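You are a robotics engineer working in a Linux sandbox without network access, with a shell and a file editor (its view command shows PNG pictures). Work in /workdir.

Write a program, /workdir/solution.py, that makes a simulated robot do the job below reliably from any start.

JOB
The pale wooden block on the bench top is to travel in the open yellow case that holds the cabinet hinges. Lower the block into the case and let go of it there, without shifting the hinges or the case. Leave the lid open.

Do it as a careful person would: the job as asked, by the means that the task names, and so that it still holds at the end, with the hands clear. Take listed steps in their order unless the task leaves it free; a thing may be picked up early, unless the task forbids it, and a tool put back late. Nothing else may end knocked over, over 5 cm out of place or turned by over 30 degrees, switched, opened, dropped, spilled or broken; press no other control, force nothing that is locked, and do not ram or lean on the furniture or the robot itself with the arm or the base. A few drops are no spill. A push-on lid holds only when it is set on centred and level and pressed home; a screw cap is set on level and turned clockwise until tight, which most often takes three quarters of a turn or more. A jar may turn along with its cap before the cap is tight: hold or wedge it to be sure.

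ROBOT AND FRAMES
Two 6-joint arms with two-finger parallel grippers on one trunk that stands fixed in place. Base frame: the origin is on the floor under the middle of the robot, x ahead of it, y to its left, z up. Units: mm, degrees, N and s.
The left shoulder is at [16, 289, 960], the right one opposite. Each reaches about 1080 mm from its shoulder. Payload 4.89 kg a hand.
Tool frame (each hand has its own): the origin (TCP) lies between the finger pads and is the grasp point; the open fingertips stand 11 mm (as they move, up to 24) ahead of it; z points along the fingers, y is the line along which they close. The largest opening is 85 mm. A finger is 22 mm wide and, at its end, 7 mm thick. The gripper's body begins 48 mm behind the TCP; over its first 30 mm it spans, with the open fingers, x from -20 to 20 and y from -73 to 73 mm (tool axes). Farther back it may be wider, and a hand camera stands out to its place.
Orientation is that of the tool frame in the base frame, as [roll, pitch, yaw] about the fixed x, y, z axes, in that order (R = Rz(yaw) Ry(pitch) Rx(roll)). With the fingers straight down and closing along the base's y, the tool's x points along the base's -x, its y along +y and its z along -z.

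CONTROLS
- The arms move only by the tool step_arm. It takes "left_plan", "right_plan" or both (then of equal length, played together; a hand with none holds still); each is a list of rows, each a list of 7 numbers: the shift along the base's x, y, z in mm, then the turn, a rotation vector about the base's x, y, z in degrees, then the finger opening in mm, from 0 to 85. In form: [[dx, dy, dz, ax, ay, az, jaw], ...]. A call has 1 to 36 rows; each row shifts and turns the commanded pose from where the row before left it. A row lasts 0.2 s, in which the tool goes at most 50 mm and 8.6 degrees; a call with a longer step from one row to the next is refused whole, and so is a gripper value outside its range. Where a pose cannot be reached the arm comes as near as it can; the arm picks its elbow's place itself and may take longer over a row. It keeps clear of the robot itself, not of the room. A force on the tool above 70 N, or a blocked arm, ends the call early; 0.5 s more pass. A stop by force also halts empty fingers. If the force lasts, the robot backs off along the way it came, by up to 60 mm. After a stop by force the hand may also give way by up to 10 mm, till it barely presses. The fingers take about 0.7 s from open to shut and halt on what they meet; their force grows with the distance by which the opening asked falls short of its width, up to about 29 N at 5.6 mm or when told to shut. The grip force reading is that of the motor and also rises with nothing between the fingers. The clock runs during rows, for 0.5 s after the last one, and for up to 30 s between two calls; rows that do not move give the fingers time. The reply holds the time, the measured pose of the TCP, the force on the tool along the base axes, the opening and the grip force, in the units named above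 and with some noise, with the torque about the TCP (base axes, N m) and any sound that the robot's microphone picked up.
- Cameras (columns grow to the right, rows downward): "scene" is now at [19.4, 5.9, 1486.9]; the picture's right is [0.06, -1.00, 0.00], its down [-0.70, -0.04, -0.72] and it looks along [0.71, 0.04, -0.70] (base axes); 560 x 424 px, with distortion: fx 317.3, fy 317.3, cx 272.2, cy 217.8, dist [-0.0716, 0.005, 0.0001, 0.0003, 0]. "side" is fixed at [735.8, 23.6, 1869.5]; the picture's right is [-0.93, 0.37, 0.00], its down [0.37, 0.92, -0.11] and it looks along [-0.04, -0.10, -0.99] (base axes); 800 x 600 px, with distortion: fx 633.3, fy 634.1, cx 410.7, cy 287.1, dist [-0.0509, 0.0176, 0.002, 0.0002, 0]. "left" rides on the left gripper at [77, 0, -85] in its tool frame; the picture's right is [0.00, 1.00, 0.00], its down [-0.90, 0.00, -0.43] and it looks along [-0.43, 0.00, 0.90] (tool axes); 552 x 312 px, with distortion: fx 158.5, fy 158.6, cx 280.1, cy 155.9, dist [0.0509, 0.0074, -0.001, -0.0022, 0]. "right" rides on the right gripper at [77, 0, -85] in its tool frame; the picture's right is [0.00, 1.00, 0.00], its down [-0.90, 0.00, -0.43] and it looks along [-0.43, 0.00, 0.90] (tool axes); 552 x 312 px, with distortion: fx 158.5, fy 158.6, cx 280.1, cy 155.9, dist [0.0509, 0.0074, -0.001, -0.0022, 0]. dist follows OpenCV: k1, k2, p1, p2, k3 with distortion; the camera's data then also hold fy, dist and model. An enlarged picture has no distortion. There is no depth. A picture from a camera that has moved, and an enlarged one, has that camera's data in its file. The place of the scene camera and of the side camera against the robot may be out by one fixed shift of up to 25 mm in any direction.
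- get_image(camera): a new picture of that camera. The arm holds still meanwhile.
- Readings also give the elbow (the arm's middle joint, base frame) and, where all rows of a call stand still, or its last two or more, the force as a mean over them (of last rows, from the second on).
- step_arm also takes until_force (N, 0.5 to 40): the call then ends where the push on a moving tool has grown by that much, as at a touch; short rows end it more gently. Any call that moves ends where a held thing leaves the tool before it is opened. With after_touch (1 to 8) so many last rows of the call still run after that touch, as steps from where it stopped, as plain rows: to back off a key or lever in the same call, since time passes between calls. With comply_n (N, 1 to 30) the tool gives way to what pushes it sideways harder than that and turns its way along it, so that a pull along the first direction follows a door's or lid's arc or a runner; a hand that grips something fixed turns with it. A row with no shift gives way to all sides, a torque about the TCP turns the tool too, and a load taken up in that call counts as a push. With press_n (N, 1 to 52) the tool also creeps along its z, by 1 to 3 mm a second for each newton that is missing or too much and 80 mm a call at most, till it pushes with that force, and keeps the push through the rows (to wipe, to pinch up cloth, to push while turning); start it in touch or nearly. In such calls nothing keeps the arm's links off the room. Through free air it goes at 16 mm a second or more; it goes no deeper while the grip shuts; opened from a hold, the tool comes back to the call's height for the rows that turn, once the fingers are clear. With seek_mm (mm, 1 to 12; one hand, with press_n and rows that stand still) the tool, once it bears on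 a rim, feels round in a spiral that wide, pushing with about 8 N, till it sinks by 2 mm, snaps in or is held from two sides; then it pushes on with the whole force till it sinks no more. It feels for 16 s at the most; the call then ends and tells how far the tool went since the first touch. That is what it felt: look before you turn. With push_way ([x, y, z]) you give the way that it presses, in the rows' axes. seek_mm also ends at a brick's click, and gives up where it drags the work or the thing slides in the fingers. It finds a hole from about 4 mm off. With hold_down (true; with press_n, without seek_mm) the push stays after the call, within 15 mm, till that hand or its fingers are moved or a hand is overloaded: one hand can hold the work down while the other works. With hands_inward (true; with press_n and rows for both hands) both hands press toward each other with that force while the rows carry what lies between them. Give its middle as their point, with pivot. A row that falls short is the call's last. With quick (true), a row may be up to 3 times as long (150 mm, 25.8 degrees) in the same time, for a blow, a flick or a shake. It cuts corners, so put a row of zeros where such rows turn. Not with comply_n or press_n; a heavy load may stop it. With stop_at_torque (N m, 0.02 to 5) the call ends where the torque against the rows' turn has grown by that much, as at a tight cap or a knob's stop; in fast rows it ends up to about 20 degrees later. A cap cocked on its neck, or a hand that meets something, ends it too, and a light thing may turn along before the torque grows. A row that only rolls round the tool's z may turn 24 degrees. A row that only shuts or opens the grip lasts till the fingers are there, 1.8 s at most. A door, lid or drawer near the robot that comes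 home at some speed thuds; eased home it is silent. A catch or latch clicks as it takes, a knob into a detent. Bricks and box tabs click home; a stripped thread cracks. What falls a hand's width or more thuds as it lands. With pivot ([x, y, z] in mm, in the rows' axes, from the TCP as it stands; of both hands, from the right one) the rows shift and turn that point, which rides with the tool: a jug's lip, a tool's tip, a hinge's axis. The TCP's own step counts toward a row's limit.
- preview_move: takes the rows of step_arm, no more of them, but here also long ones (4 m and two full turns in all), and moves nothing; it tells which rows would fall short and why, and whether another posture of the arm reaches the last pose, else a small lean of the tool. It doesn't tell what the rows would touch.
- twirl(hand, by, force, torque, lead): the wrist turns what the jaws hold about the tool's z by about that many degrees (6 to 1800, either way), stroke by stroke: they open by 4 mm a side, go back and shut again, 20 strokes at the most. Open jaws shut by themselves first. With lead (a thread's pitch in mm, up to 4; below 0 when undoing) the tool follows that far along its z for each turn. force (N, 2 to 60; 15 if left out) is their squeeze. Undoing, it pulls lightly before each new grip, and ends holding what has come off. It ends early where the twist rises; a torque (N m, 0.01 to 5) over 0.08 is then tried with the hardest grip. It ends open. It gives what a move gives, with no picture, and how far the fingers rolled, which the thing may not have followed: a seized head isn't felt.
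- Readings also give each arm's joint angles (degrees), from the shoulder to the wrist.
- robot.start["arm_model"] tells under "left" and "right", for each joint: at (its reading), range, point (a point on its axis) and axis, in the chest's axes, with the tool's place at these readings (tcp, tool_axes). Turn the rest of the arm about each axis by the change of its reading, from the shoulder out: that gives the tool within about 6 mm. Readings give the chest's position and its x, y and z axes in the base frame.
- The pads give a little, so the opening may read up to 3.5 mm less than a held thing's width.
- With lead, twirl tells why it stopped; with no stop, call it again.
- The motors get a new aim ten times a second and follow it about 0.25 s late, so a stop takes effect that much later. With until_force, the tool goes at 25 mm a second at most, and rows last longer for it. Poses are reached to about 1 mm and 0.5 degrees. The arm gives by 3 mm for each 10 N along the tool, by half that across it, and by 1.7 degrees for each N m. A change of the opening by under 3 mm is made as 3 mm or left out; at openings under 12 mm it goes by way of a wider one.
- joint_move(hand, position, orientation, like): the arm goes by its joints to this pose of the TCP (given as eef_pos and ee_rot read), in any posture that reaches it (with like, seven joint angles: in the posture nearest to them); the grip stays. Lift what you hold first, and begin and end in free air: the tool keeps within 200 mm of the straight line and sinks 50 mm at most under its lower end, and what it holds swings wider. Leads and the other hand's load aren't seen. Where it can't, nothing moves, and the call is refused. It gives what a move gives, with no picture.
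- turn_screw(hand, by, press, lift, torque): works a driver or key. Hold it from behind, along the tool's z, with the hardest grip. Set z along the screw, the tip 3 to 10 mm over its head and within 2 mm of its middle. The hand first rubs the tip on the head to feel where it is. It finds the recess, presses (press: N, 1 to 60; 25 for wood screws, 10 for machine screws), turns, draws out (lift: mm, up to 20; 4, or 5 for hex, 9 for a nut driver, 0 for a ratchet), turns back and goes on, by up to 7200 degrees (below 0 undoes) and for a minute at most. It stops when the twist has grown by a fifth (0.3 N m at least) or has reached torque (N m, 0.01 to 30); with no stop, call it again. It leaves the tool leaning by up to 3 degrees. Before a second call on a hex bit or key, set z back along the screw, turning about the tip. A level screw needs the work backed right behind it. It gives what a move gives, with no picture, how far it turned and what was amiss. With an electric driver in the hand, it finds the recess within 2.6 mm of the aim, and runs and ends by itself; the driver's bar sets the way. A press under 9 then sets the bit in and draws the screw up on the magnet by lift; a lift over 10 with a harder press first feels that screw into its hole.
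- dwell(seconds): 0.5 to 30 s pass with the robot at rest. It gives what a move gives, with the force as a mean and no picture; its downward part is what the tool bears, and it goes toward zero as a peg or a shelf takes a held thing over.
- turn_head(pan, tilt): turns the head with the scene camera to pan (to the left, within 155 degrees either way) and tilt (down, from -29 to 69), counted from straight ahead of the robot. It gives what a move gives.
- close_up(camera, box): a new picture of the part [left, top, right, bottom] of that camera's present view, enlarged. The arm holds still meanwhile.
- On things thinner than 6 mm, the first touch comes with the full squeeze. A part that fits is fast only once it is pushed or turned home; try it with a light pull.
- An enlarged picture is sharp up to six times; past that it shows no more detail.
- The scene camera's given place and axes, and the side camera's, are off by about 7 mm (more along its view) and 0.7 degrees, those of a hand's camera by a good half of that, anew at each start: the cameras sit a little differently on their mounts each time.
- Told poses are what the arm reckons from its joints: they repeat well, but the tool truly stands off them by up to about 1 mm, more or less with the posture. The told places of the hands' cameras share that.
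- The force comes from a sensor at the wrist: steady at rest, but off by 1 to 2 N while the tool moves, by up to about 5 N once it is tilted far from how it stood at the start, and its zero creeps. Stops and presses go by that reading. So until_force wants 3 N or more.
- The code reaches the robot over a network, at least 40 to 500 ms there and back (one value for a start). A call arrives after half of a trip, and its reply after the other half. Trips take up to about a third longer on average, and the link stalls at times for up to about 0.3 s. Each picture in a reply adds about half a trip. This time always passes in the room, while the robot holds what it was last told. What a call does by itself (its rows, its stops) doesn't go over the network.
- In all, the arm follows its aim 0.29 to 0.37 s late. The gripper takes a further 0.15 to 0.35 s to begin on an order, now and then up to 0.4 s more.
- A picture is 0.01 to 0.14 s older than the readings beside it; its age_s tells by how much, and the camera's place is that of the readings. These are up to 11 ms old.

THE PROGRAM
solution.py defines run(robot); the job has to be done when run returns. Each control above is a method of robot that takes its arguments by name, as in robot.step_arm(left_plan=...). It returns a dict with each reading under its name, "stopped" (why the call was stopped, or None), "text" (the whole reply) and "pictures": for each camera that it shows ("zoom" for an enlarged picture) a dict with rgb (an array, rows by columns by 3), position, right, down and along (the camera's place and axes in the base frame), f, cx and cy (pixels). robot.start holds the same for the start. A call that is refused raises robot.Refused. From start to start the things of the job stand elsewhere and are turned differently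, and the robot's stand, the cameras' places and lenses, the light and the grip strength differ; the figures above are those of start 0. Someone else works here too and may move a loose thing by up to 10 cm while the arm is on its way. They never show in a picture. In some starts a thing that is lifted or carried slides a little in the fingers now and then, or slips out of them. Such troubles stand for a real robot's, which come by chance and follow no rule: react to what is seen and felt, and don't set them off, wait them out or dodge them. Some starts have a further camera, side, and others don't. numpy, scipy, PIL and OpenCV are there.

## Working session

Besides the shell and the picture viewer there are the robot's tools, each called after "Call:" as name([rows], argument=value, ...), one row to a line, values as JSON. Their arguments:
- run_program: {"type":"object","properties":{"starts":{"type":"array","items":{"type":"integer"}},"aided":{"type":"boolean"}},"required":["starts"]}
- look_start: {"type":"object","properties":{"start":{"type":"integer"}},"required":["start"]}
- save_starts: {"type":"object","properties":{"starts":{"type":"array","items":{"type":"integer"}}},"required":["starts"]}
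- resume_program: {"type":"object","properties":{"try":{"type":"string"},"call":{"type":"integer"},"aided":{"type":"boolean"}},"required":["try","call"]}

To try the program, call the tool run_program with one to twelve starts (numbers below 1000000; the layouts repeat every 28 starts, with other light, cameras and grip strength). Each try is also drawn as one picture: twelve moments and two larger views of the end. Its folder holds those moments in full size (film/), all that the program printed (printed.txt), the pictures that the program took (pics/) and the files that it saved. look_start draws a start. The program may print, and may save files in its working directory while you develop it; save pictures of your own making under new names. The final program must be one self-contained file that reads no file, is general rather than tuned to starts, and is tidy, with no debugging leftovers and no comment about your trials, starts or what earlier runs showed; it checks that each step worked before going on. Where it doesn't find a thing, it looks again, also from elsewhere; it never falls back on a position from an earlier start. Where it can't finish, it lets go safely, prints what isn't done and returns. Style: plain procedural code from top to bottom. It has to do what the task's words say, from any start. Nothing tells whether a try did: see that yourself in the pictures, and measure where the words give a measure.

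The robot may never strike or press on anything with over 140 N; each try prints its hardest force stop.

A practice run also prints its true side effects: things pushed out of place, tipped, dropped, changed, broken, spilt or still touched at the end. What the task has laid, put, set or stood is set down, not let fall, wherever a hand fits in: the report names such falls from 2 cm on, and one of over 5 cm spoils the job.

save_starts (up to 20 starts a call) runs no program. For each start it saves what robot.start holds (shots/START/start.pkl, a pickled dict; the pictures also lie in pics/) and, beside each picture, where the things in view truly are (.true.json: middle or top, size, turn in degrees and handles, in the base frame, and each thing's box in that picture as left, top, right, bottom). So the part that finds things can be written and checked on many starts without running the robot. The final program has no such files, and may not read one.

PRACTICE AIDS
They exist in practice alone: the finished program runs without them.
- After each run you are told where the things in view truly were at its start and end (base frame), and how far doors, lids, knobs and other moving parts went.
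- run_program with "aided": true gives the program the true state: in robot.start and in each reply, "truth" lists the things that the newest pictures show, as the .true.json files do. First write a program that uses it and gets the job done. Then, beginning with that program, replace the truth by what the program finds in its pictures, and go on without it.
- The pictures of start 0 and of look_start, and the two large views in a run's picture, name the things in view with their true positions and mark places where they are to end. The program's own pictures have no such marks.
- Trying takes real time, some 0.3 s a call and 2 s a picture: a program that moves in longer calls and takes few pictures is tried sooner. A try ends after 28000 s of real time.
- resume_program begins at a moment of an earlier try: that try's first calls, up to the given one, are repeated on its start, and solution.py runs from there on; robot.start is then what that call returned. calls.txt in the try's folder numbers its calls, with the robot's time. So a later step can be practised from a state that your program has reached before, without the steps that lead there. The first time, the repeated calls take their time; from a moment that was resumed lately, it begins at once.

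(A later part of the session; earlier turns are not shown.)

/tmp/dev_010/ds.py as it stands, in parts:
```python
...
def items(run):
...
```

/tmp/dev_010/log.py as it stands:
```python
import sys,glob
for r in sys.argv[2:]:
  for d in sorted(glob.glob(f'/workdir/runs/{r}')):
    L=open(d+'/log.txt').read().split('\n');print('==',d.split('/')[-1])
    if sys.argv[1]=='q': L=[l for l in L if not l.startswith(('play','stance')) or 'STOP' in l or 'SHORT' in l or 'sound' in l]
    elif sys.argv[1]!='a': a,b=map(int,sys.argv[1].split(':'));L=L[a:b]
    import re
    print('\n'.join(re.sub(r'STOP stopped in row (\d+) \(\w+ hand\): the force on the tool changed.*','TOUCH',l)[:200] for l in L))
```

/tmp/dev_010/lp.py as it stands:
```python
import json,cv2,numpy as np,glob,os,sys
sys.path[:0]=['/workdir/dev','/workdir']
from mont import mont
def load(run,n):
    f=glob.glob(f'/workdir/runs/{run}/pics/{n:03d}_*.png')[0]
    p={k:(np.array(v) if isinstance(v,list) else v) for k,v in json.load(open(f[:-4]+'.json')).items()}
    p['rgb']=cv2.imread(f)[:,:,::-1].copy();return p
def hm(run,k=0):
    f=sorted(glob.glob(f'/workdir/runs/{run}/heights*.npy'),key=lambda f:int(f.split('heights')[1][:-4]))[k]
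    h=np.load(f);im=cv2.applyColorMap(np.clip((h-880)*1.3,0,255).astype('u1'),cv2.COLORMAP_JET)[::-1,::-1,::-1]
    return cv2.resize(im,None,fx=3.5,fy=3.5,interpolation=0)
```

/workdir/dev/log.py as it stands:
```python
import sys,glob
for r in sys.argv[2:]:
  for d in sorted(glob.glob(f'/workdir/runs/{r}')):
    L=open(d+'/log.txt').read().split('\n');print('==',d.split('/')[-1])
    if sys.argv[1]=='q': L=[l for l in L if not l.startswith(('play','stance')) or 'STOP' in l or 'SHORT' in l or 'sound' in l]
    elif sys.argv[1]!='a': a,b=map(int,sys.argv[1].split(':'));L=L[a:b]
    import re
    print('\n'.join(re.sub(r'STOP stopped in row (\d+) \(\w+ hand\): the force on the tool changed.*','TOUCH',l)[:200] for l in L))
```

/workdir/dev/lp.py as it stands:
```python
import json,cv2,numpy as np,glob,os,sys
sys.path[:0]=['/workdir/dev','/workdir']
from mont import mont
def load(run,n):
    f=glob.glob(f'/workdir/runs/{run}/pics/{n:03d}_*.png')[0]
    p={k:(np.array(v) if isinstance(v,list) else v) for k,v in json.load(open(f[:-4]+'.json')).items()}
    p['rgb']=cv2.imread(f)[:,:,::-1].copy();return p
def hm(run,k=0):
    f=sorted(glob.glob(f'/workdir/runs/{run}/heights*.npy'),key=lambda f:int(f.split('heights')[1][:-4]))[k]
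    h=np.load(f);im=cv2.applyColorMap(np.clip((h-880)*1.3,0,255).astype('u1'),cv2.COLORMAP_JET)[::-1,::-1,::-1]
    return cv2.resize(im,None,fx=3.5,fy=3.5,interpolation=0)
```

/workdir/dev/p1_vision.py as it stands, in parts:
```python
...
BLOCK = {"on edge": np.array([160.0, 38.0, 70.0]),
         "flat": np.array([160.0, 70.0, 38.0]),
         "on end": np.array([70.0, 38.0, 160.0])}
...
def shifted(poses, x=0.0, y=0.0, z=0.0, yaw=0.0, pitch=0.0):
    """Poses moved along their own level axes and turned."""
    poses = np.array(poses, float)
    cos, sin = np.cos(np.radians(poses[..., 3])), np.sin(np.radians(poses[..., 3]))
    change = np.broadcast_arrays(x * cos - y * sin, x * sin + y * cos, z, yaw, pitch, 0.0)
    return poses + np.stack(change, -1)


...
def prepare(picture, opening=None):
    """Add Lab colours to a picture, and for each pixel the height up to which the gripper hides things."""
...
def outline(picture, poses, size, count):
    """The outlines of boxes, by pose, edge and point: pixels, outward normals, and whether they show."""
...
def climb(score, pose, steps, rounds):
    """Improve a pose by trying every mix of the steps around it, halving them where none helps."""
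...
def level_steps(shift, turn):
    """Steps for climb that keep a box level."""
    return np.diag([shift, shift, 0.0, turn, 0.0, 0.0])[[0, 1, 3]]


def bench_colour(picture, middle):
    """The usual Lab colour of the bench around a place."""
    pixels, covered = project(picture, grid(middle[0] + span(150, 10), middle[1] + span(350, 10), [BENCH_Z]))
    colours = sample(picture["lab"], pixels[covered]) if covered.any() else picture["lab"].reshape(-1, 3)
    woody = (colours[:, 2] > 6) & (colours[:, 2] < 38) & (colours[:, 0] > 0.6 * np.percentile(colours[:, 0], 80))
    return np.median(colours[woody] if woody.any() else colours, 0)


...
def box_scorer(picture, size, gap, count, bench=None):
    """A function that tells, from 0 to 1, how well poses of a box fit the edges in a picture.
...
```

Call:
run_program(starts=[146,174,163,167,142,143,166,150,162,145,147,152])

```text
start 146: the program ran to its end; ended at 82 s after 30 calls; force stops 0; side effects: none; picture: runs/014_start146/film.png
truly, at the start (base frame, mm): cleat block middle [915.0, 323.0, 915.0], turned 87.0 degrees; hinge case top [910.0, -77.0, 885.0], turned -90.0 degrees; vise handle middle [595.0, 500.0, 942.0], turned to 0.0 degrees (shut 0.0, open 2700.0); hinge case left latch middle [754.0, 36.0, 930.0], turned to 60.0 degrees (shut 0.0, open 60.0); hinge case right latch middle [754.0, -190.0, 930.0], turned to 60.0 degrees (shut 0.0, open 60.0); vise jaw middle [728.0, 500.0, 953.0], slid to 0.0 (shut 0.0, open 45.0)
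truly, at the end (base frame, mm): cleat block middle [861.0, -47.0, 920.0], turned -90.0 degrees; hinge case top [910.0, -77.0, 885.0], turned -90.0 degrees; vise handle middle [595.0, 500.0, 942.0], turned to 0.0 degrees (shut 0.0, open 2700.0)
truly, parts that move: vise handle turns from 0 (shut) to 2700 (open) degrees: 0 at the start, 0 to 0 on the way, 0 at the end; hinge case left latch turns from 0 (shut) to 60 (open) degrees: 60 at the start, 60 to 60 on the way, 60 at the end; hinge case right latch turns from 0 (shut) to 60 (open) degrees: 60 at the start, 60 to 60 on the way, 60 at the end; vise jaw slides from 0 (shut) to 45 (open) mm: 0 at the start, 0 to 0 on the way, 0 at the end; hinge case lid turns from 0 (shut) to 100 (open) degrees: 100 at the start, 100 to 100 on the way, 100 at the end; palm sander switch turns from -24 (shut) to 24 (open) degrees: -24 at the start, -24 to -24 on the way, -24 at the end; sander pad turns from 0 (shut) to 360 (open) degrees: 0 at the start, 0 to 0 on the way, 0 at the end
Done: the block is in the case, beside the hinges.

start 174: the program ran to its end; ended at 68 s after 28 calls; force stops 0; side effects: none; picture: runs/014_start174/film.png
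truly, at the start (base frame, mm): cleat block middle [915.0, 323.0, 915.0], turned 87.0 degrees; hinge case top [910.0, -77.0, 885.0], turned -90.0 degrees; hinge case right latch middle [754.0, -190.0, 930.0], turned to 60.0 degrees (shut 0.0, open 60.0)
truly, at the end (base frame, mm): cleat block middle [852.0, -41.0, 920.0], turned 90.0 degrees; hinge case top [910.0, -77.0, 885.0], turned -90.0 degrees; vise handle middle [595.0, 500.0, 942.0], turned to 0.0 degrees (shut 0.0, open 2700.0)
truly, parts that move: hinge case right latch turns from 0 (shut) to 60 (open) degrees: 60 at the start, 60 to 60 on the way, 60 at the end; vise handle turns from 0 (shut) to 2700 (open) degrees: 0 at the start, 0 to 0 on the way, 0 at the end; hinge case left latch turns from 0 (shut) to 60 (open) degrees: 60 at the start, 60 to 60 on the way, 60 at the end; hinge case lid turns from 0 (shut) to 100 (open) degrees: 100 at the start, 100 to 100 on the way, 100 at the end; palm sander switch turns from -24 (shut) to 24 (open) degrees: -24 at the start, -24 to -24 on the way, -24 at the end; sander pad turns from 0 (shut) to 360 (open) degrees: 0 at the start, 0 to 0 on the way, 0 at the end; vise jaw slides from 0 (shut) to 45 (open) mm: 0 at the start, 0 to 0 on the way, 0 at the end
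Done: the block is in the case, beside the hinges.

start 163: the program ran to its end; ended at 73 s after 29 calls; force stops 0; side effects: none; picture: runs/014_start163/film.png
truly, at the start (base frame, mm): cleat block middle [1021.0, 256.0, 915.0], turned -10.0 degrees; hinge case top [910.0, -28.0, 885.0], turned -90.0 degrees; vise handle middle [595.0, 500.0, 942.0], turned to 0.0 degrees (shut 0.0, open 2700.0); vise jaw middle [728.0, 500.0, 953.0], slid to 0.0 (shut 0.0, open 45.0)
truly, at the end (base frame, mm): cleat block middle [859.0, 1.0, 920.0], turned -90.0 degrees; hinge case top [910.0, -28.0, 885.0], turned -90.0 degrees; vise handle middle [595.0, 500.0, 942.0], turned to 0.0 degrees (shut 0.0, open 2700.0)
truly, parts that move: vise handle turns from 0 (shut) to 2700 (open) degrees: 0 at the start, 0 to 0 on the way, 0 at the end; vise jaw slides from 0 (shut) to 45 (open) mm: 0 at the start, 0 to 0 on the way, 0 at the end; hinge case left latch turns from 0 (shut) to 60 (open) degrees: 60 at the start, 60 to 60 on the way, 60 at the end; hinge case lid turns from 0 (shut) to 100 (open) degrees: 100 at the start, 100 to 100 on the way, 100 at the end; hinge case right latch turns from 0 (shut) to 60 (open) degrees: 60 at the start, 60 to 60 on the way, 60 at the end; palm sander switch turns from -24 (shut) to 24 (open) degrees: -24 at the start, -24 to -24 on the way, -24 at the end; sander pad turns from 0 (shut) to 360 (open) degrees: 0 at the start, 0 to 0 on the way, 0 at the end
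Done: the block is in the case, beside the hinges.

start 167: the program ran to its end; ended at 63 s after 28 calls; force stops 0; side effects: none; picture: runs/014_start167/film.png
truly, at the start (base frame, mm): cleat block middle [1001.0, 126.0, 915.0], turned -37.0 degrees; hinge case top [910.0, -130.0, 885.0], turned -90.0 degrees; vise handle middle [595.0, 500.0, 942.0], turned to 0.0 degrees (shut 0.0, open 2700.0); hinge case right latch middle [754.0, -243.0, 930.0], turned to 60.0 degrees (shut 0.0, open 60.0); vise jaw middle [728.0, 500.0, 953.0], slid to 0.0 (shut 0.0, open 45.0)
truly, at the end (base frame, mm): cleat block middle [861.0, -99.0, 920.0], turned -90.0 degrees; hinge case top [910.0, -130.0, 885.0], turned -90.0 degrees; vise handle middle [595.0, 500.0, 942.0], turned to 0.0 degrees (shut 0.0, open 2700.0)
truly, parts that move: vise handle turns from 0 (shut) to 2700 (open) degrees: 0 at the start, 0 to 0 on the way, 0 at the end; hinge case right latch turns from 0 (shut) to 60 (open) degrees: 60 at the start, 60 to 60 on the way, 60 at the end; vise jaw slides from 0 (shut) to 45 (open) mm: 0 at the start, 0 to 0 on the way, 0 at the end; hinge case left latch turns from 0 (shut) to 60 (open) degrees: 60 at the start, 60 to 60 on the way, 60 at the end; hinge case lid turns from 0 (shut) to 100 (open) degrees: 100 at the start, 100 to 100 on the way, 100 at the end; sander pad turns from 0 (shut) to 360 (open) degrees: 0 at the start, 0 to 0 on the way, 0 at the end; palm sander switch turns from -24 (shut) to 24 (open) degrees: -24 at the start, -24 to -24 on the way, -24 at the end
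Done: the block is in the case, beside the hinges.

start 142: the program ran to its end; ended at 64 s after 29 calls; force stops 0; side effects: none; picture: runs/014_start142/film.png
truly, at the start (base frame, mm): cleat block middle [868.0, 290.0, 915.0], turned 154.0 degrees; hinge case top [796.0, -250.0, 885.0], turned -90.0 degrees; hinge case right latch middle [640.0, -363.0, 930.0], turned to 60.0 degrees (shut 0.0, open 60.0); hinge case left latch middle [640.0, -137.0, 930.0], turned to 60.0 degrees (shut 0.0, open 60.0)
truly, at the end (base frame, mm): cleat block middle [748.0, -218.0, 920.0], turned 90.0 degrees; hinge case top [796.0, -250.0, 885.0], turned -90.0 degrees; vise handle middle [545.0, 450.0, 942.0], turned to 0.0 degrees (shut 0.0, open 2700.0); vise jaw middle [678.0, 450.0, 953.0], slid to 0.0 (shut 0.0, open 45.0); hinge case right latch middle [640.0, -363.0, 930.0], turned to 60.0 degrees (shut 0.0, open 60.0)
truly, parts that move: hinge case right latch turns from 0 (shut) to 60 (open) degrees: 60 at the start, 60 to 60 on the way, 60 at the end; hinge case left latch turns from 0 (shut) to 60 (open) degrees: 60 at the start, 60 to 60 on the way, 60 at the end; vise handle turns from 0 (shut) to 2700 (open) degrees: 0 at the start, 0 to 0 on the way, 0 at the end; vise jaw slides from 0 (shut) to 45 (open) mm: 0 at the start, 0 to 0 on the way, 0 at the end; hinge case lid turns from 0 (shut) to 100 (open) degrees: 100 at the start, 100 to 100 on the way, 100 at the end; sander pad turns from 0 (shut) to 360 (open) degrees: 0 at the start, 0 to 0 on the way, 0 at the end; palm sander switch turns from -24 (shut) to 24 (open) degrees: -24 at the start, -24 to -24 on the way, -24 at the end
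Done: the block is in the case, beside the hinges.

start 143: the program ran to its end; ended at 64 s after 28 calls; force stops 0; side effects: none; picture: runs/014_start143/film.png
truly, at the start (base frame, mm): cleat block middle [924.0, 355.0, 915.0], turned 104.0 degrees; hinge case top [960.0, -33.0, 885.0], turned -90.0 degrees; vise handle middle [645.0, 550.0, 942.0], turned to 0.0 degrees (shut 0.0, open 2700.0)
truly, at the end (base frame, mm): cleat block middle [911.0, -2.0, 920.0], turned 90.0 degrees; hinge case top [960.0, -33.0, 885.0], turned -90.0 degrees; vise handle middle [645.0, 550.0, 942.0], turned to 0.0 degrees (shut 0.0, open 2700.0)
truly, parts that move: vise handle turns from 0 (shut) to 2700 (open) degrees: 0 at the start, 0 to 0 on the way, 0 at the end; hinge case left latch turns from 0 (shut) to 60 (open) degrees: 60 at the start, 60 to 60 on the way, 60 at the end; hinge case lid turns from 0 (shut) to 100 (open) degrees: 100 at the start, 100 to 100 on the way, 100 at the end; palm sander switch turns from -24 (shut) to 24 (open) degrees: -24 at the start, -24 to -24 on the way, -24 at the end; hinge case right latch turns from 0 (shut) to 60 (open) degrees: 60 at the start, 60 to 60 on the way, 60 at the end; sander pad turns from 0 (shut) to 360 (open) degrees: 0 at the start, 0 to 0 on the way, 0 at the end; vise jaw slides from 0 (shut) to 45 (open) mm: 0 at the start, 0 to 0 on the way, 0 at the end
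Done: the block is in the case, beside the hinges.

start 166: the program ran to its end; ended at 157 s after 62 calls; force stops 0; side effects: none; picture: runs/014_start166/film.png
truly, at the start (base frame, mm): cleat block middle [953.0, 188.0, 915.0], turned -94.0 degrees; hinge case top [960.0, -199.0, 885.0], turned -90.0 degrees; vise handle middle [645.0, 450.0, 942.0], turned to 0.0 degrees (shut 0.0, open 2700.0); hinge case right latch middle [804.0, -312.0, 930.0], turned to 60.0 degrees (shut 0.0, open 60.0)
truly, at the end (base frame, mm): cleat block middle [912.0, -227.0, 920.0], turned 90.0 degrees; hinge case top [960.0, -199.0, 885.0], turned -90.0 degrees; vise handle middle [645.0, 450.0, 942.0], turned to 0.0 degrees (shut 0.0, open 2700.0)
truly, parts that move: vise handle turns from 0 (shut) to 2700 (open) degrees: 0 at the start, 0 to 0 on the way, 0 at the end; hinge case right latch turns from 0 (shut) to 60 (open) degrees: 60 at the start, 60 to 60 on the way, 60 at the end; hinge case lid turns from 0 (shut) to 100 (open) degrees: 100 at the start, 100 to 100 on the way, 100 at the end; hinge case left latch turns from 0 (shut) to 60 (open) degrees: 60 at the start, 60 to 60 on the way, 60 at the end; nailer safety nose slides from 0 (shut) to 5 (open) mm: -0 at the start, -0 to -0 on the way, -0 at the end; brad nailer trigger slides from 0 (shut) to 7 (open) mm: -0 at the start, -0 to -0 on the way, -0 at the end; vise jaw slides from 0 (shut) to 45 (open) mm: 0 at the start, 0 to 0 on the way, 0 at the end; sander pad turns from 0 (shut) to 360 (open) degrees: 0 at the start, 0 to 0 on the way, 0 at the end
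Done: the block is in the case, beside the hinges.

start 150: the program ran to its end; ended at 75 s after 30 calls; force stops 0; side effects: none; picture: runs/014_start150/film.png
truly, at the start (base frame, mm): cleat block middle [683.0, 361.0, 915.0], turned -108.0 degrees; hinge case top [858.0, -150.0, 885.0], turned -90.0 degrees; vise handle middle [595.0, 550.0, 942.0], turned to 0.0 degrees (shut 0.0, open 2700.0)
truly, at the end (base frame, mm): cleat block middle [809.0, -115.0, 920.0], turned 90.0 degrees; hinge case top [858.0, -150.0, 885.0], turned -90.0 degrees; vise handle middle [595.0, 550.0, 942.0], turned to 0.0 degrees (shut 0.0, open 2700.0); vise jaw middle [728.0, 550.0, 953.0], slid to 0.0 (shut 0.0, open 45.0)
truly, parts that move: vise handle turns from 0 (shut) to 2700 (open) degrees: 0 at the start, 0 to 0 on the way, 0 at the end; hinge case left latch turns from 0 (shut) to 60 (open) degrees: 60 at the start, 60 to 60 on the way, 60 at the end; hinge case lid turns from 0 (shut) to 100 (open) degrees: 100 at the start, 100 to 100 on the way, 100 at the end; hinge case right latch turns from 0 (shut) to 60 (open) degrees: 60 at the start, 60 to 60 on the way, 60 at the end; sander pad turns from 0 (shut) to 360 (open) degrees: 0 at the start, 0 to 0 on the way, 0 at the end; vise jaw slides from 0 (shut) to 45 (open) mm: 0 at the start, 0 to 0 on the way, 0 at the end; palm sander switch turns from -24 (shut) to 24 (open) degrees: -24 at the start, -24 to -24 on the way, -24 at the end
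Done: the block is in the case, beside the hinges.

start 162: the program ran to its end; ended at 71 s after 29 calls; force stops 0; side effects: none; picture: runs/014_start162/film.png
truly, at the start (base frame, mm): cleat block middle [709.0, 328.0, 915.0], turned 89.0 degrees; hinge case top [910.0, -135.0, 885.0], turned -90.0 degrees; hinge case right latch middle [754.0, -248.0, 930.0], turned to 60.0 degrees (shut 0.0, open 60.0); hinge case left latch middle [754.0, -22.0, 930.0], turned to 60.0 degrees (shut 0.0, open 60.0)
truly, at the end (base frame, mm): cleat block middle [859.0, -105.0, 920.0], turned -90.0 degrees; hinge case top [910.0, -135.0, 885.0], turned -90.0 degrees; vise handle middle [595.0, 500.0, 942.0], turned to 0.0 degrees (shut 0.0, open 2700.0)
truly, parts that move: hinge case right latch turns from 0 (shut) to 60 (open) degrees: 60 at the start, 60 to 60 on the way, 60 at the end; hinge case left latch turns from 0 (shut) to 60 (open) degrees: 60 at the start, 60 to 60 on the way, 60 at the end; vise handle turns from 0 (shut) to 2700 (open) degrees: 0 at the start, 0 to 0 on the way, 0 at the end; hinge case lid turns from 0 (shut) to 100 (open) degrees: 100 at the start, 100 to 100 on the way, 100 at the end; palm sander switch turns from -24 (shut) to 24 (open) degrees: -24 at the start, -24 to -24 on the way, -24 at the end; sander pad turns from 0 (shut) to 360 (open) degrees: 0 at the start, 0 to 0 on the way, 0 at the end; vise jaw slides from 0 (shut) to 45 (open) mm: 0 at the start, 0 to 0 on the way, 0 at the end
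Done: the block is in the case, beside the hinges.

start 145: the program ran to its end; ended at 121 s after 48 calls; force stops 0; side effects: none; picture: runs/014_start145/film.png
truly, at the start (base frame, mm): cleat block middle [933.0, 255.0, 915.0], turned -136.0 degrees; hinge case top [960.0, -110.0, 885.0], turned -90.0 degrees; hinge case right latch middle [804.0, -223.0, 930.0], turned to 60.0 degrees (shut 0.0, open 60.0)
truly, at the end (base frame, mm): cleat block middle [913.0, -142.0, 920.0], turned -90.0 degrees; hinge case top [960.0, -110.0, 885.0], turned -90.0 degrees; vise handle middle [645.0, 500.0, 942.0], turned to 0.0 degrees (shut 0.0, open 2700.0)
truly, parts that move: hinge case right latch turns from 0 (shut) to 60 (open) degrees: 60 at the start, 60 to 60 on the way, 60 at the end; vise handle turns from 0 (shut) to 2700 (open) degrees: 0 at the start, 0 to 0 on the way, 0 at the end; hinge case left latch turns from 0 (shut) to 60 (open) degrees: 60 at the start, 60 to 60 on the way, 60 at the end; hinge case lid turns from 0 (shut) to 100 (open) degrees: 100 at the start, 100 to 100 on the way, 100 at the end; palm sander switch turns from -24 (shut) to 24 (open) degrees: -24 at the start, -24 to -24 on the way, -24 at the end; sander pad turns from 0 (shut) to 360 (open) degrees: 0 at the start, 0 to 0 on the way, 0 at the end; vise jaw slides from 0 (shut) to 45 (open) mm: 0 at the start, 0 to 0 on the way, 0 at the end
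Done: the block is in the case, beside the hinges.

start 147: the program ran to its end; ended at 118 s after 47 calls; force stops 0; side effects: none; picture: runs/014_start147/film.png
truly, at the start (base frame, mm): cleat block middle [882.0, 267.0, 915.0], turned 83.0 degrees; hinge case top [874.0, -250.0, 885.0], turned -90.0 degrees; vise handle middle [595.0, 450.0, 942.0], turned to 0.0 degrees (shut 0.0, open 2700.0); hinge case right latch middle [718.0, -363.0, 930.0], turned to 60.0 degrees (shut 0.0, open 60.0); vise jaw middle [728.0, 450.0, 953.0], slid to 0.0 (shut 0.0, open 45.0); hinge case left latch middle [718.0, -137.0, 930.0], turned to 60.0 degrees (shut 0.0, open 60.0)
truly, at the end (base frame, mm): cleat block middle [818.0, -297.0, 920.0], turned -90.0 degrees; hinge case top [874.0, -250.0, 885.0], turned -90.0 degrees; vise handle middle [595.0, 450.0, 942.0], turned to 0.0 degrees (shut 0.0, open 2700.0)
truly, parts that move: vise handle turns from 0 (shut) to 2700 (open) degrees: 0 at the start, 0 to 0 on the way, 0 at the end; hinge case right latch turns from 0 (shut) to 60 (open) degrees: 60 at the start, 60 to 60 on the way, 60 at the end; vise jaw slides from 0 (shut) to 45 (open) mm: 0 at the start, 0 to 0 on the way, 0 at the end; hinge case left latch turns from 0 (shut) to 60 (open) degrees: 60 at the start, 60 to 60 on the way, 60 at the end; hinge case lid turns from 0 (shut) to 100 (open) degrees: 100 at the start, 100 to 100 on the way, 100 at the end; sander pad turns from 0 (shut) to 360 (open) degrees: 0 at the start, 0 to 0 on the way, 0 at the end; palm sander switch turns from -24 (shut) to 24 (open) degrees: -24 at the start, -24 to -24 on the way, -24 at the end; nailer safety nose slides from 0 (shut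) to 5 (open) mm: -0 at the start, -0 to -0 on the way, -0 at the end
Done: the block is in the case, beside the hinges.

start 152: the program ran to its end; ended at 72 s after 28 calls; force stops 0; side effects: none; picture: runs/014_start152/film.png
truly, at the start (base frame, mm): cleat block middle [836.0, 282.0, 915.0], turned 131.0 degrees; hinge case top [837.0, -200.0, 885.0], turned -90.0 degrees; hinge case right latch middle [681.0, -313.0, 930.0], turned to 60.0 degrees (shut 0.0, open 60.0); hinge case left latch middle [681.0, -87.0, 930.0], turned to 60.0 degrees (shut 0.0, open 60.0); vise handle middle [595.0, 500.0, 942.0], turned to 0.0 degrees (shut 0.0, open 2700.0); vise jaw middle [728.0, 500.0, 953.0], slid to 0.0 (shut 0.0, open 45.0); hinge case middle [814.0, -200.0, 922.0], turned -90.0 degrees
truly, at the end (base frame, mm): cleat block middle [790.0, -168.0, 920.0], turned 89.0 degrees; hinge case top [837.0, -200.0, 885.0], turned -90.0 degrees; vise handle middle [595.0, 500.0, 942.0], turned to 0.0 degrees (shut 0.0, open 2700.0)
truly, parts that move: hinge case right latch turns from 0 (shut) to 60 (open) degrees: 60 at the start, 60 to 60 on the way, 60 at the end; hinge case left latch turns from 0 (shut) to 60 (open) degrees: 60 at the start, 60 to 60 on the way, 60 at the end; vise handle turns from 0 (shut) to 2700 (open) degrees: 0 at the start, 0 to 0 on the way, 0 at the end; vise jaw slides from 0 (shut) to 45 (open) mm: 0 at the start, 0 to 0 on the way, 0 at the end; hinge case lid turns from 0 (shut) to 100 (open) degrees: 100 at the start, 100 to 100 on the way, 100 at the end; palm sander switch turns from -24 (shut) to 24 (open) degrees: -24 at the start, -24 to -24 on the way, -24 at the end; sander pad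 turns from 0 (shut) to 360 (open) degrees: 0 at the start, 0 to 0 on the way, 0 at the end
Done: the block is in the case, beside the hinges.
```

```bash
cd /workdir; python3 dev/log.py q '014_start166' '014_start147' '014_start146' '014_start150' | cut -c1-130; grep -hE "^(set down|check)" runs/014*/log.txt | tr '\n' ';'; echo; grep -hE "^(above|hover|low|case )" runs/014*/log.txt | awk '{print $1, $NF}' | sort | awk '{a[$1]=a[$1]" "$2} END{for(k in a) print k, a[k]}'
```

```text
== 014_start166
case [ 963. -210.] [ 964.2 -200.8 922.5 -0.2 0. 0. ] 0.75 hinges 3236 [-22.]
head error [ 1.2 9.2 -10. ]
head fits [947. 176.5 915. 85. 0. 0. ] 0.60 [931. 45. 915. 91. 0. 0.] 0.56
above [947. 176.5] [957.5 189. 915. 87.5 0. 0. ] on edge 0.49
grasp left [957.5 189. 941. 274.5 35. 0. ] 143.05
hover [952.5 191. 915. 86. 0. 0. ] 0.64
final grasp left [952.5 191. 941. 273. 35. 0. ] 143.05
low [-27.5 -0.4 0. ] 1.00 0.44
above [957.5 189. ] [958.5 191.5 915. 85. 0. 0. ] on edge 0.59
grasp left [958.5 191.5 941. 272. 45. 0. ] 142.51
hover [951.5 167. 915. 86.5 0. 0. ] 0.50
grasp left [951.5 167. 941. 266.5 30. 6. ] 93.64
hover [953. 190.5 915. 86. 0. 0. ] 0.55
grasp left [953. 190.5 941. 273. 20. 6. ] 37.58
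hover [953.5 192.5 915. 86. 0. 0. ] 0.52
final grasp left [953.5 192.5 941. 273. 35. 0. ] 103.00
low [-0.5 0.5 0. ] 0.50 0.55
closed [-5.2 -0.4 13. ] [-5.2 39. 35. ] 0.47
rest [884.2 99.2 915. 45. 0. 0. ]
grip [-3.8 -0.3 15. ] [-9. 41. 35.] 0.55
play l [878.4 93.1 960.6 44.9 35.1 -0.1] 38.1 [-0.4 -1.2 -1.5] 93.50 TOUCH
play l [877.8 92.6 953.8 44.9 35.3 -0.1] 38.1 [ 0.1 -1.2 1.7] 95.50 TOUCH
grip [ 1.9 -0.4 0.5] [-7.1 41.5 35. ] 0.56
set down True hand -2.20 gap -2.66
above [877.5 92.8] [878. 96.8 915. 43. 0. 0. ] on edge 0.43
grasp right [878. 96.8 941. 43. 20. 0. ] 0.00
hover [881. 94.8 915. 45. 0. 0. ] 0.76
final grasp right [881. 94.8 941. 45. 25. 0. ] 0.00
low [-0.4 0.4 0. ] 0.00 0.67
closed [0. 0.9 4. ] [ 0. 30. 25.] 0.54
grip [-0.4 0.2 1.5] [-0.4 27.5 25. ] 0.52
case held [0.2 5.2 0.5] 0.70 [0.2 5.2 0.5] 0.70
seat [ 912.2 -225.8 920. 90.3 0. 0. ] [-52.5 -30. -2.5]
play r [ 912.6 -225.7 950.2 90.3 24.6 -0.2] 38.1 [-1.5 -1.1 -1.6] 146.80 TOUCH
grip [0.8 0.3 3. ] [ 0.4 30.5 25. ] 0.52
set down True hand 2.70 gap -0.30
check [-1. 1. 0.] 0.52 0.27

== 014_start147
case [ 871. -256.] [ 882.2 -255. 922.5 -0.3 0. 0. ] 0.81 hinges 2880 [-20.]
head error [11.2 1. -9. ]
head fits [874. 260.5 915. 83. 0. 0. ] 0.72 [1055.5 -11.5 915. 93.5 0. 0. ] 0.26
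above [874. 260.5] [881. 262. 915. 83. 0. 0.] on edge 0.74
grasp left [881. 262. 941. 263. 15. 0.] 0.00
hover [885. 263.5 915. 83. 0. 0. ] 0.83
final grasp left [885. 263.5 941. 263. 15. 0. ] 0.00
low [1. 0.1 0. ] 0.00 0.74
closed [ 0. -2.7 2.5] [ 0. 28.5 15. ] 0.45
rest [802.2 165. 915. 60. 0. 0. ]
grip [0. 2.7 1. ] [ 0. 27. 15.] 0.43
play l [803. 165.6 941.5 59.6 15.3 -0.1] 38.1 [ 0.8 0.1 -1.5] 56.00 TOUCH
grip [ 0.8 -0.2 -1. ] [ 0.8 26. 15. ] 0.43
set down True hand -0.50 gap 0.50
above [802.2 165.5] [798.7 158.5 915. 59.5 0. 0. ] on edge 0.69
grasp right [798.7 158.5 941. 59.5 15. 0. ] 0.00
hover [799.7 161.5 915. 60.5 0. 0. ] 0.70
final grasp right [799.7 161.5 941. 60.5 15. 0. ] 0.00
low [ 0.7 -1.3 0. ] 0.00 0.78
closed [0.4 1.5 5. ] [ 0.4 31. 15. ] 0.45
grip [-0.8 0. -0.5] [-0.4 25.5 15. ] 0.44
case held [ -6.8 -13. 0.6] 0.73 [-7. 41.8 0.4] 0.76
seat [ 817.9 -298.3 920. 90.2 0. 0. ] [-57.7 -30. -2.5]
play r [ 818.4 -298.5 945.8 90.4 15. 0. ] 38.1 [-0.1 0.3 -1.5] 107.70 TOUCH
grip [-1.1 -0.2 2. ] [-1.5 27.5 15. ] 0.43
set down True hand 0.30 gap -1.70
check [-1.5 0.5 0. ] 0.41 0.17

== 014_start146
case [921. -92.] [914.5 -78.5 922.5 -0.4 0. 0. ] 0.73 hinges 3178 [-20.]
head error [ -6.5 13.5 -24. ]
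head fits [912.5 319.5 915. 87. 0. 0. ] 0.70 [772.5 58. 915. 115. 0. 0. ] 0.22
above [912.5 319.5] [915.5 319.5 915. 87. 0. 0. ] on edge 0.69
grasp left [915.5 319.5 941. 267. 35. 0. ] 143.05
hover [919.5 319.5 915. 87. 0. 0. ] 0.80
grasp left [919.5 319.5 941. 87. 15. -18. ] 25.90
hover [911. 324. 915. 87.5 0. 0. ] 0.80
final grasp left [911. 324. 941. 80.5 40. 0. ] 0.00
low [0.5 1. 0. ] -0.50 0.59
closed [-3.8 -4.9 3.5] [-3.8 29.5 40. ] 0.45
grip [1.5 0.2 1. ] [-2.2 27. 40. ] 0.48
case held [-5.2 -0.5 0.6] 0.83 [-5.2 -0.5 0.6] 0.83
seat [861.7 -49.1 920. -89.8 0. 0. ] [-47.5 30. -2.5]
play l [861.4 -47. 946.6 -89.9 40. 0.2] 38. [0.3 0.5 0.6] 71.00 TOUCH
grip [-0.4 -0.3 0.5] [-2.6 27.5 40. ] 0.46
set down True hand -0.40 gap -0.90
check [-1.5 -0.5 0. ] 0.36 0.23

== 014_start150
case [ 879. -131.] [ 868.8 -152.2 922.5 -0.1 0. 0. ] 0.51 hinges 2885 [-22.]
head error [-10.2 -21.2 -17. ]
head fits [681. 353. 915. 70. 0. 0.] 0.44 [938.5 79. 915. 146. 0. 0. ] 0.35
above [681. 353.] [690.5 351. 915. 71.5 0. 0. ] on edge 0.54
grasp left [690.5 351. 941. 71.5 30. 0. ] 0.00
hover [677. 359. 915. 72. 0. 0.] 0.83
final grasp left [677. 359. 941. 72. 30. 0.] 0.00
low [-1.6 0. 0. ] 0.00 0.58
closed [-5.2 -5.8 15. ] [-5.2 41. 30. ] 0.48
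grip [-1.5 0.8 26. ] [-6.8 52. 30. ] 0.42
case held [-9.5 0.2 -0.2] 0.82 [-9.5 0.2 -0.2] 0.82
seat [ 808.9 -121.7 920. -90.4 0. 0. ] [-50.5 30. -2.5]
play l [ 809.2 -115. 979.8 -90.5 29.7 0.3] 38. [-1.1 -0.6 -1.7] 61.40 TOUCH
play l [ 808.3 -114.8 969.8 -90.4 29.6 -0.1] 38. [-1. -0.7 1.8] 63.90 TOUCH
grip [2.2 0.2 0. ] [-4.5 52. 30. ] 0.37
set down True hand -2.20 gap -2.23
check [-2.5 1.5 0. ] 0.49 0.18

set down True hand -0.90 gap 0.60;check [-1.5 0. 0. ] 0.48 0.16;set down True hand 1.50 gap 2.01;check [-1.5 -1. 0. ] 0.39 0.26;set down True hand 0.00 gap 0.50;set down True hand -0.20 gap -0.70;check [-1.5 0. 0. ] 0.50 0.35;set down True hand -0.40 gap -0.90;check [-1.5 -0.5 0. ] 0.36 0.23;set down True hand -0.50 gap 0.50;set down True hand 0.30 gap -1.70;check [-1.5 0.5 0. ] 0.41 0.17;set down True hand -2.20 gap -2.23;check [-2.5 1.5 0. ] 0.49 0.18;set down True hand 2.00 gap 1.49;check [-3. 0.5 0. ] 0.41 0.19;set down True hand 1.30 gap 0.81;check [-1.5 -1. 0. ] 0.47 0.19;set down True hand 7.70 gap -1.30;check [-0.5 0. 0. ] 0.50 0.16;set down True hand -2.20 gap -2.66;set down True hand 2.70 gap -0.30;check [-1. 1. 0.] 0.52 0.27;set down True hand 1.00 gap 2.00;check [-1.5 -1. 0. ] 0.42 0.29;set down True hand -1.70 gap -0.70;check [ 1.5 -0. 0. ] 0.47 0.18;
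low  0.44 0.55 0.58 0.58 0.58 0.59 0.60 0.66 0.67 0.67 0.69 0.69 0.69 0.74 0.78 0.84
hover  0.50 0.52 0.55 0.64 0.64 0.69 0.70 0.70 0.72 0.74 0.76 0.80 0.80 0.83 0.83 0.86 0.86 0.86 0.86
above  0.43 0.49 0.54 0.59 0.68 0.69 0.69 0.69 0.69 0.70 0.74 0.75 0.76 0.77 0.77 0.77
case  0.70 0.76 0.76 0.77 0.79 0.82 0.83 0.85 0.85 0.86 0.86 0.87 [-18.] [-20.] [-20.] [-20.] [-20.] [-20.] [-20.] [-20.] [-22.] [-22.] [-22.] [-22.]
```

```bash
cd /workdir; python3 - <<'E'
import glob,re
for d in sorted(glob.glob('runs/0*')):
    if d[5:8] not in('009','010','011','013','014'): continue
    L=open(d+'/log.txt').read().split('\n');o=[]
    for i,l in enumerate(L):
        if l.startswith('set down'):
            T=[];j=i-2
            while 'STOP' in L[j]: T.append(float(re.findall(r'\[(.*?)\]',L[j])[0].split()[2]));tilt=float(re.findall(r'\[(.*?)\]',L[j])[0].split()[4]);j-=1
            base=946 if L[i+4].startswith('check') or L[i+3].startswith('check') else 941
            o.append((round(tilt),[round(t-base) for t in T[::-1]]))
    if any(max(t,default=0)>3 for _,t in o): print(d[5:],o)
E
```

```text
009_start29 [(20, [7, 4, 4])]
009_start34 [(40, [9, 3])]
009_start35 [(15, [4]), (20, [7])]
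009_start36 [(30, [7, 4, 4])]
010_start39 [(30, [10, 7])]
010_start40 [(35, [28, 12])]
010_start42 [(15, [8, 4, 4])]
010_start43 [(30, [16, 11, 11]), (30, [12, 11]), (30, [12, 10]), (30, [14, 13]), (30, [14, 14]), (35, [15, 9])]
010_start44 [(40, [27, 14, 14]), (40, [23, 17, 17]), (40, [40, 25]), (40, [5, 5]), (40, [0, 0])]
010_start47 [(35, [9, 4])]
010_start49 [(25, [18, 8])]
010_start50 [(40, [10, 8]), (40, [17, 13, 13]), (40, [17, 14, 14]), (25, [13, 10, 9])]
011_start53 [(35, [29, 14])]
011_start55 [(30, [4])]
013_start118 [(15, [88, 88]), (15, [88, 88]), (15, [20, 10]), (40, [4])]
013_start119 [(40, [12, 7])]
013_start129 [(35, [5])]
013_start138 [(35, [7, 5, 5]), (25, [2])]
014_start142 [(30, [8, 5])]
014_start143 [(40, [4])]
014_start150 [(30, [34, 24])]
014_start152 [(30, [10])]
014_start163 [(25, [9, 9])]
014_start166 [(35, [20, 13]), (25, [4])]
```

```bash
cd /workdir; cat /tmp/v.py; python3 /tmp/v.py 014_start150 18 40
```

```text
import sys,glob,os;sys.path[:0]=['/workdir/dev']
from lp import *
r=sys.argv[1];ns=sorted(int(os.path.basename(f)[:3]) for f in glob.glob(f'/workdir/runs/{r}/pics/*_left.png')+glob.glob(f'/workdir/runs/{r}/pics/*_right.png'))
ns=[n for n in ns if n>0][int(sys.argv[2]):int(sys.argv[3])]
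ims=[load(r,n)['rgb'] for n in ns]
mont(ims,3,'/tmp/a.png',ns)Traceback (most recent call last):
  File "/tmp/v.py", line 6, in <module>
    mont(ims,3,'/tmp/a.png',ns)
    ~~~~^^^^^^^^^^^^^^^^^^^^^^^
  File "/workdir/dev/mont.py", line 3, in mont
    h=max(i.shape[0] for i in ims);w=max(i.shape[1] for i in ims)
ValueError: max() iterable argument is empty
```

View /tmp/a.png

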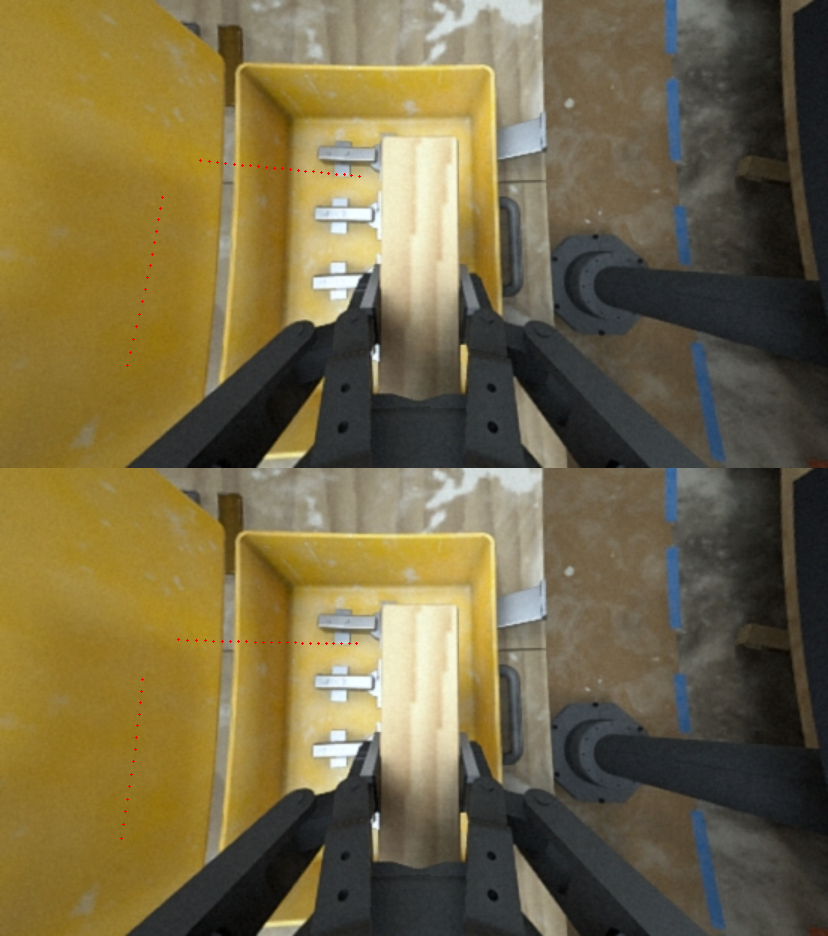

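```bash
cd /workdir; python3 /tmp/v.py 014_start150 3 9; cp /tmp/a.png /tmp/b.png; python3 /tmp/v.py 014_start166 1 13
```

```text
(no output)
```

View /tmp/b.png

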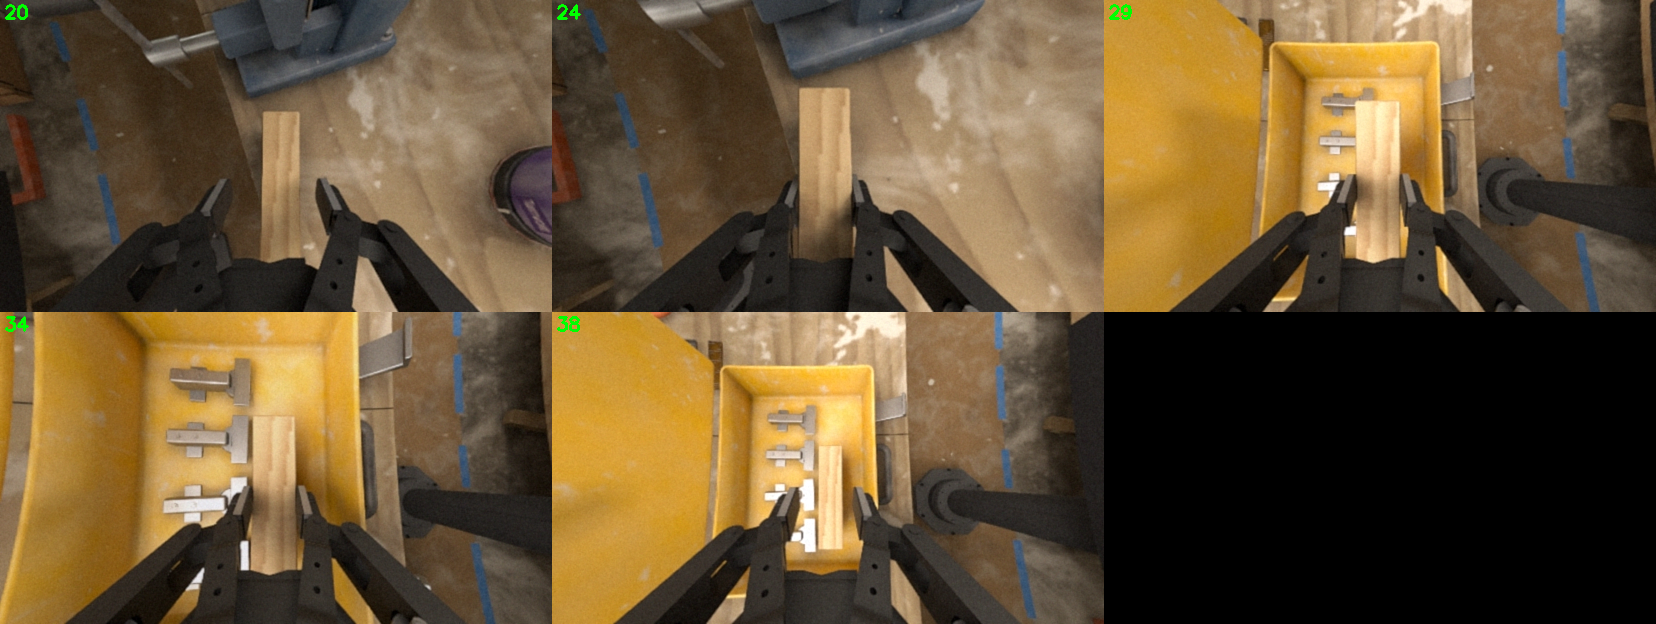

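View /tmp/a.png

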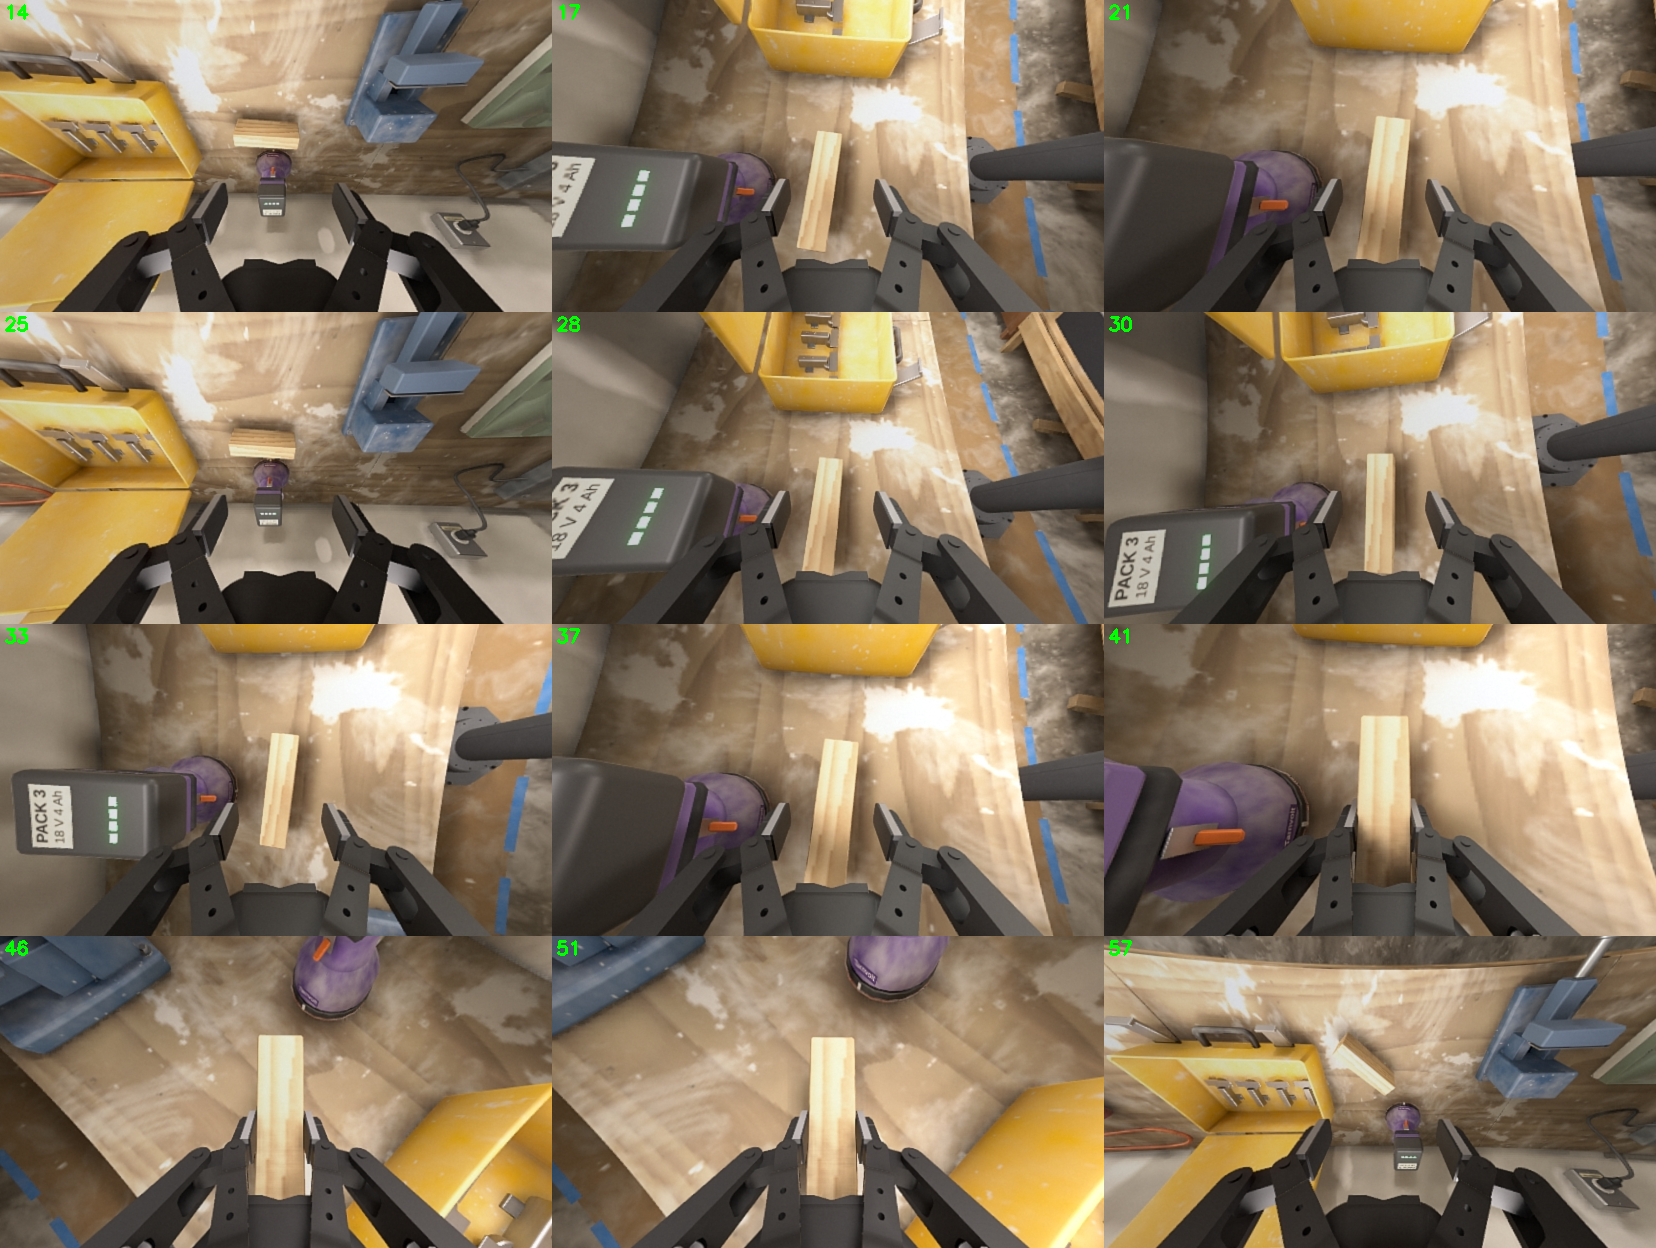

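```bash
cd /workdir; cat > dev/t25.py <<'E'
from t3 import *
from lp import *
from ds import items
run='014_start166';true=np.array([953,188,915,86,0,0.]);size=BLOCK['on edge'];ims=[]
for it in [i for i in items(run) if i['n'] in(21,28)]:
    p=prepare(load(run,it['n']),it['width']);bench=bench_colour(p,true);scale=p['f']/((true[:3]-p['position'])@p['along'])
    fine=box_scorer(p,size,max(1.6,3*scale),12,bench);rough=box_scorer(p,size,max(1.5,6*scale),4,bench)
    c,sc=climb(fine,true,level_steps(2,2),3);print(it['line'],bench,'\n local',c,sc)
    P=shifted(c,x=np.arange(-40,41,4.));print(fine(P).round(2));print(rough(P).round(2))
    im=cv2.resize(p['rgb'],None,fx=3,fy=3);b=cv2.resize(np.clip((p['lab'][...,2]-bench[2])*8+128,0,255).astype('u1'),None,fx=3,fy=3);b=np.dstack([b]*3)
    px,nr,seen=outline(p,c[None],size,12)
    for q in px[seen]: cv2.circle(im,tuple((q*3+1).astype(int)),2,(255,0,0),-1)
    ims+=[im[280:850,650:1000],b[280:850,650:1000]]
cv2.imwrite('/tmp/a.png',np.hstack(ims)[:,:,::-1])
E
python3 dev/t25.py
```

```text
low [-27.5 -0.4 0. ] 1.00 0.44 [63.78979   5.022522 19.771362] 
 local [952.5 184.5 915.   86.5   0.    0. ] 0.23613663493571227
[0.22 0.2  0.28 0.36 0.4  0.4  0.41 0.4  0.24 0.24 0.24 0.21 0.4  0.2
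 0.17 0.16 0.17 0.14 0.12 0.12 0.1 ]
[0.21 0.19 0.31 0.34 0.42 0.32 0.32 0.25 0.18 0.16 0.16 0.16 0.31 0.25
 0.19 0.2  0.14 0.09 0.09 0.09 0.09]
hover [951.5 167. 915. 86.5 0. 0. ] 0.50 [64.82531   4.779297 19.822784] 
 local [952.5 186.5 915.   86.5   0.    0. ] 0.296268417126959
[0.15 0.18 0.24 0.24 0.43 0.5  0.41 0.33 0.31 0.29 0.3  0.35 0.25 0.23
 0.21 0.21 0.19 0.17 0.17 0.15 0.16]
[0.17 0.19 0.23 0.23 0.41 0.43 0.38 0.29 0.21 0.15 0.15 0.24 0.19 0.2
 0.2  0.21 0.22 0.21 0.15 0.09 0.09]
```

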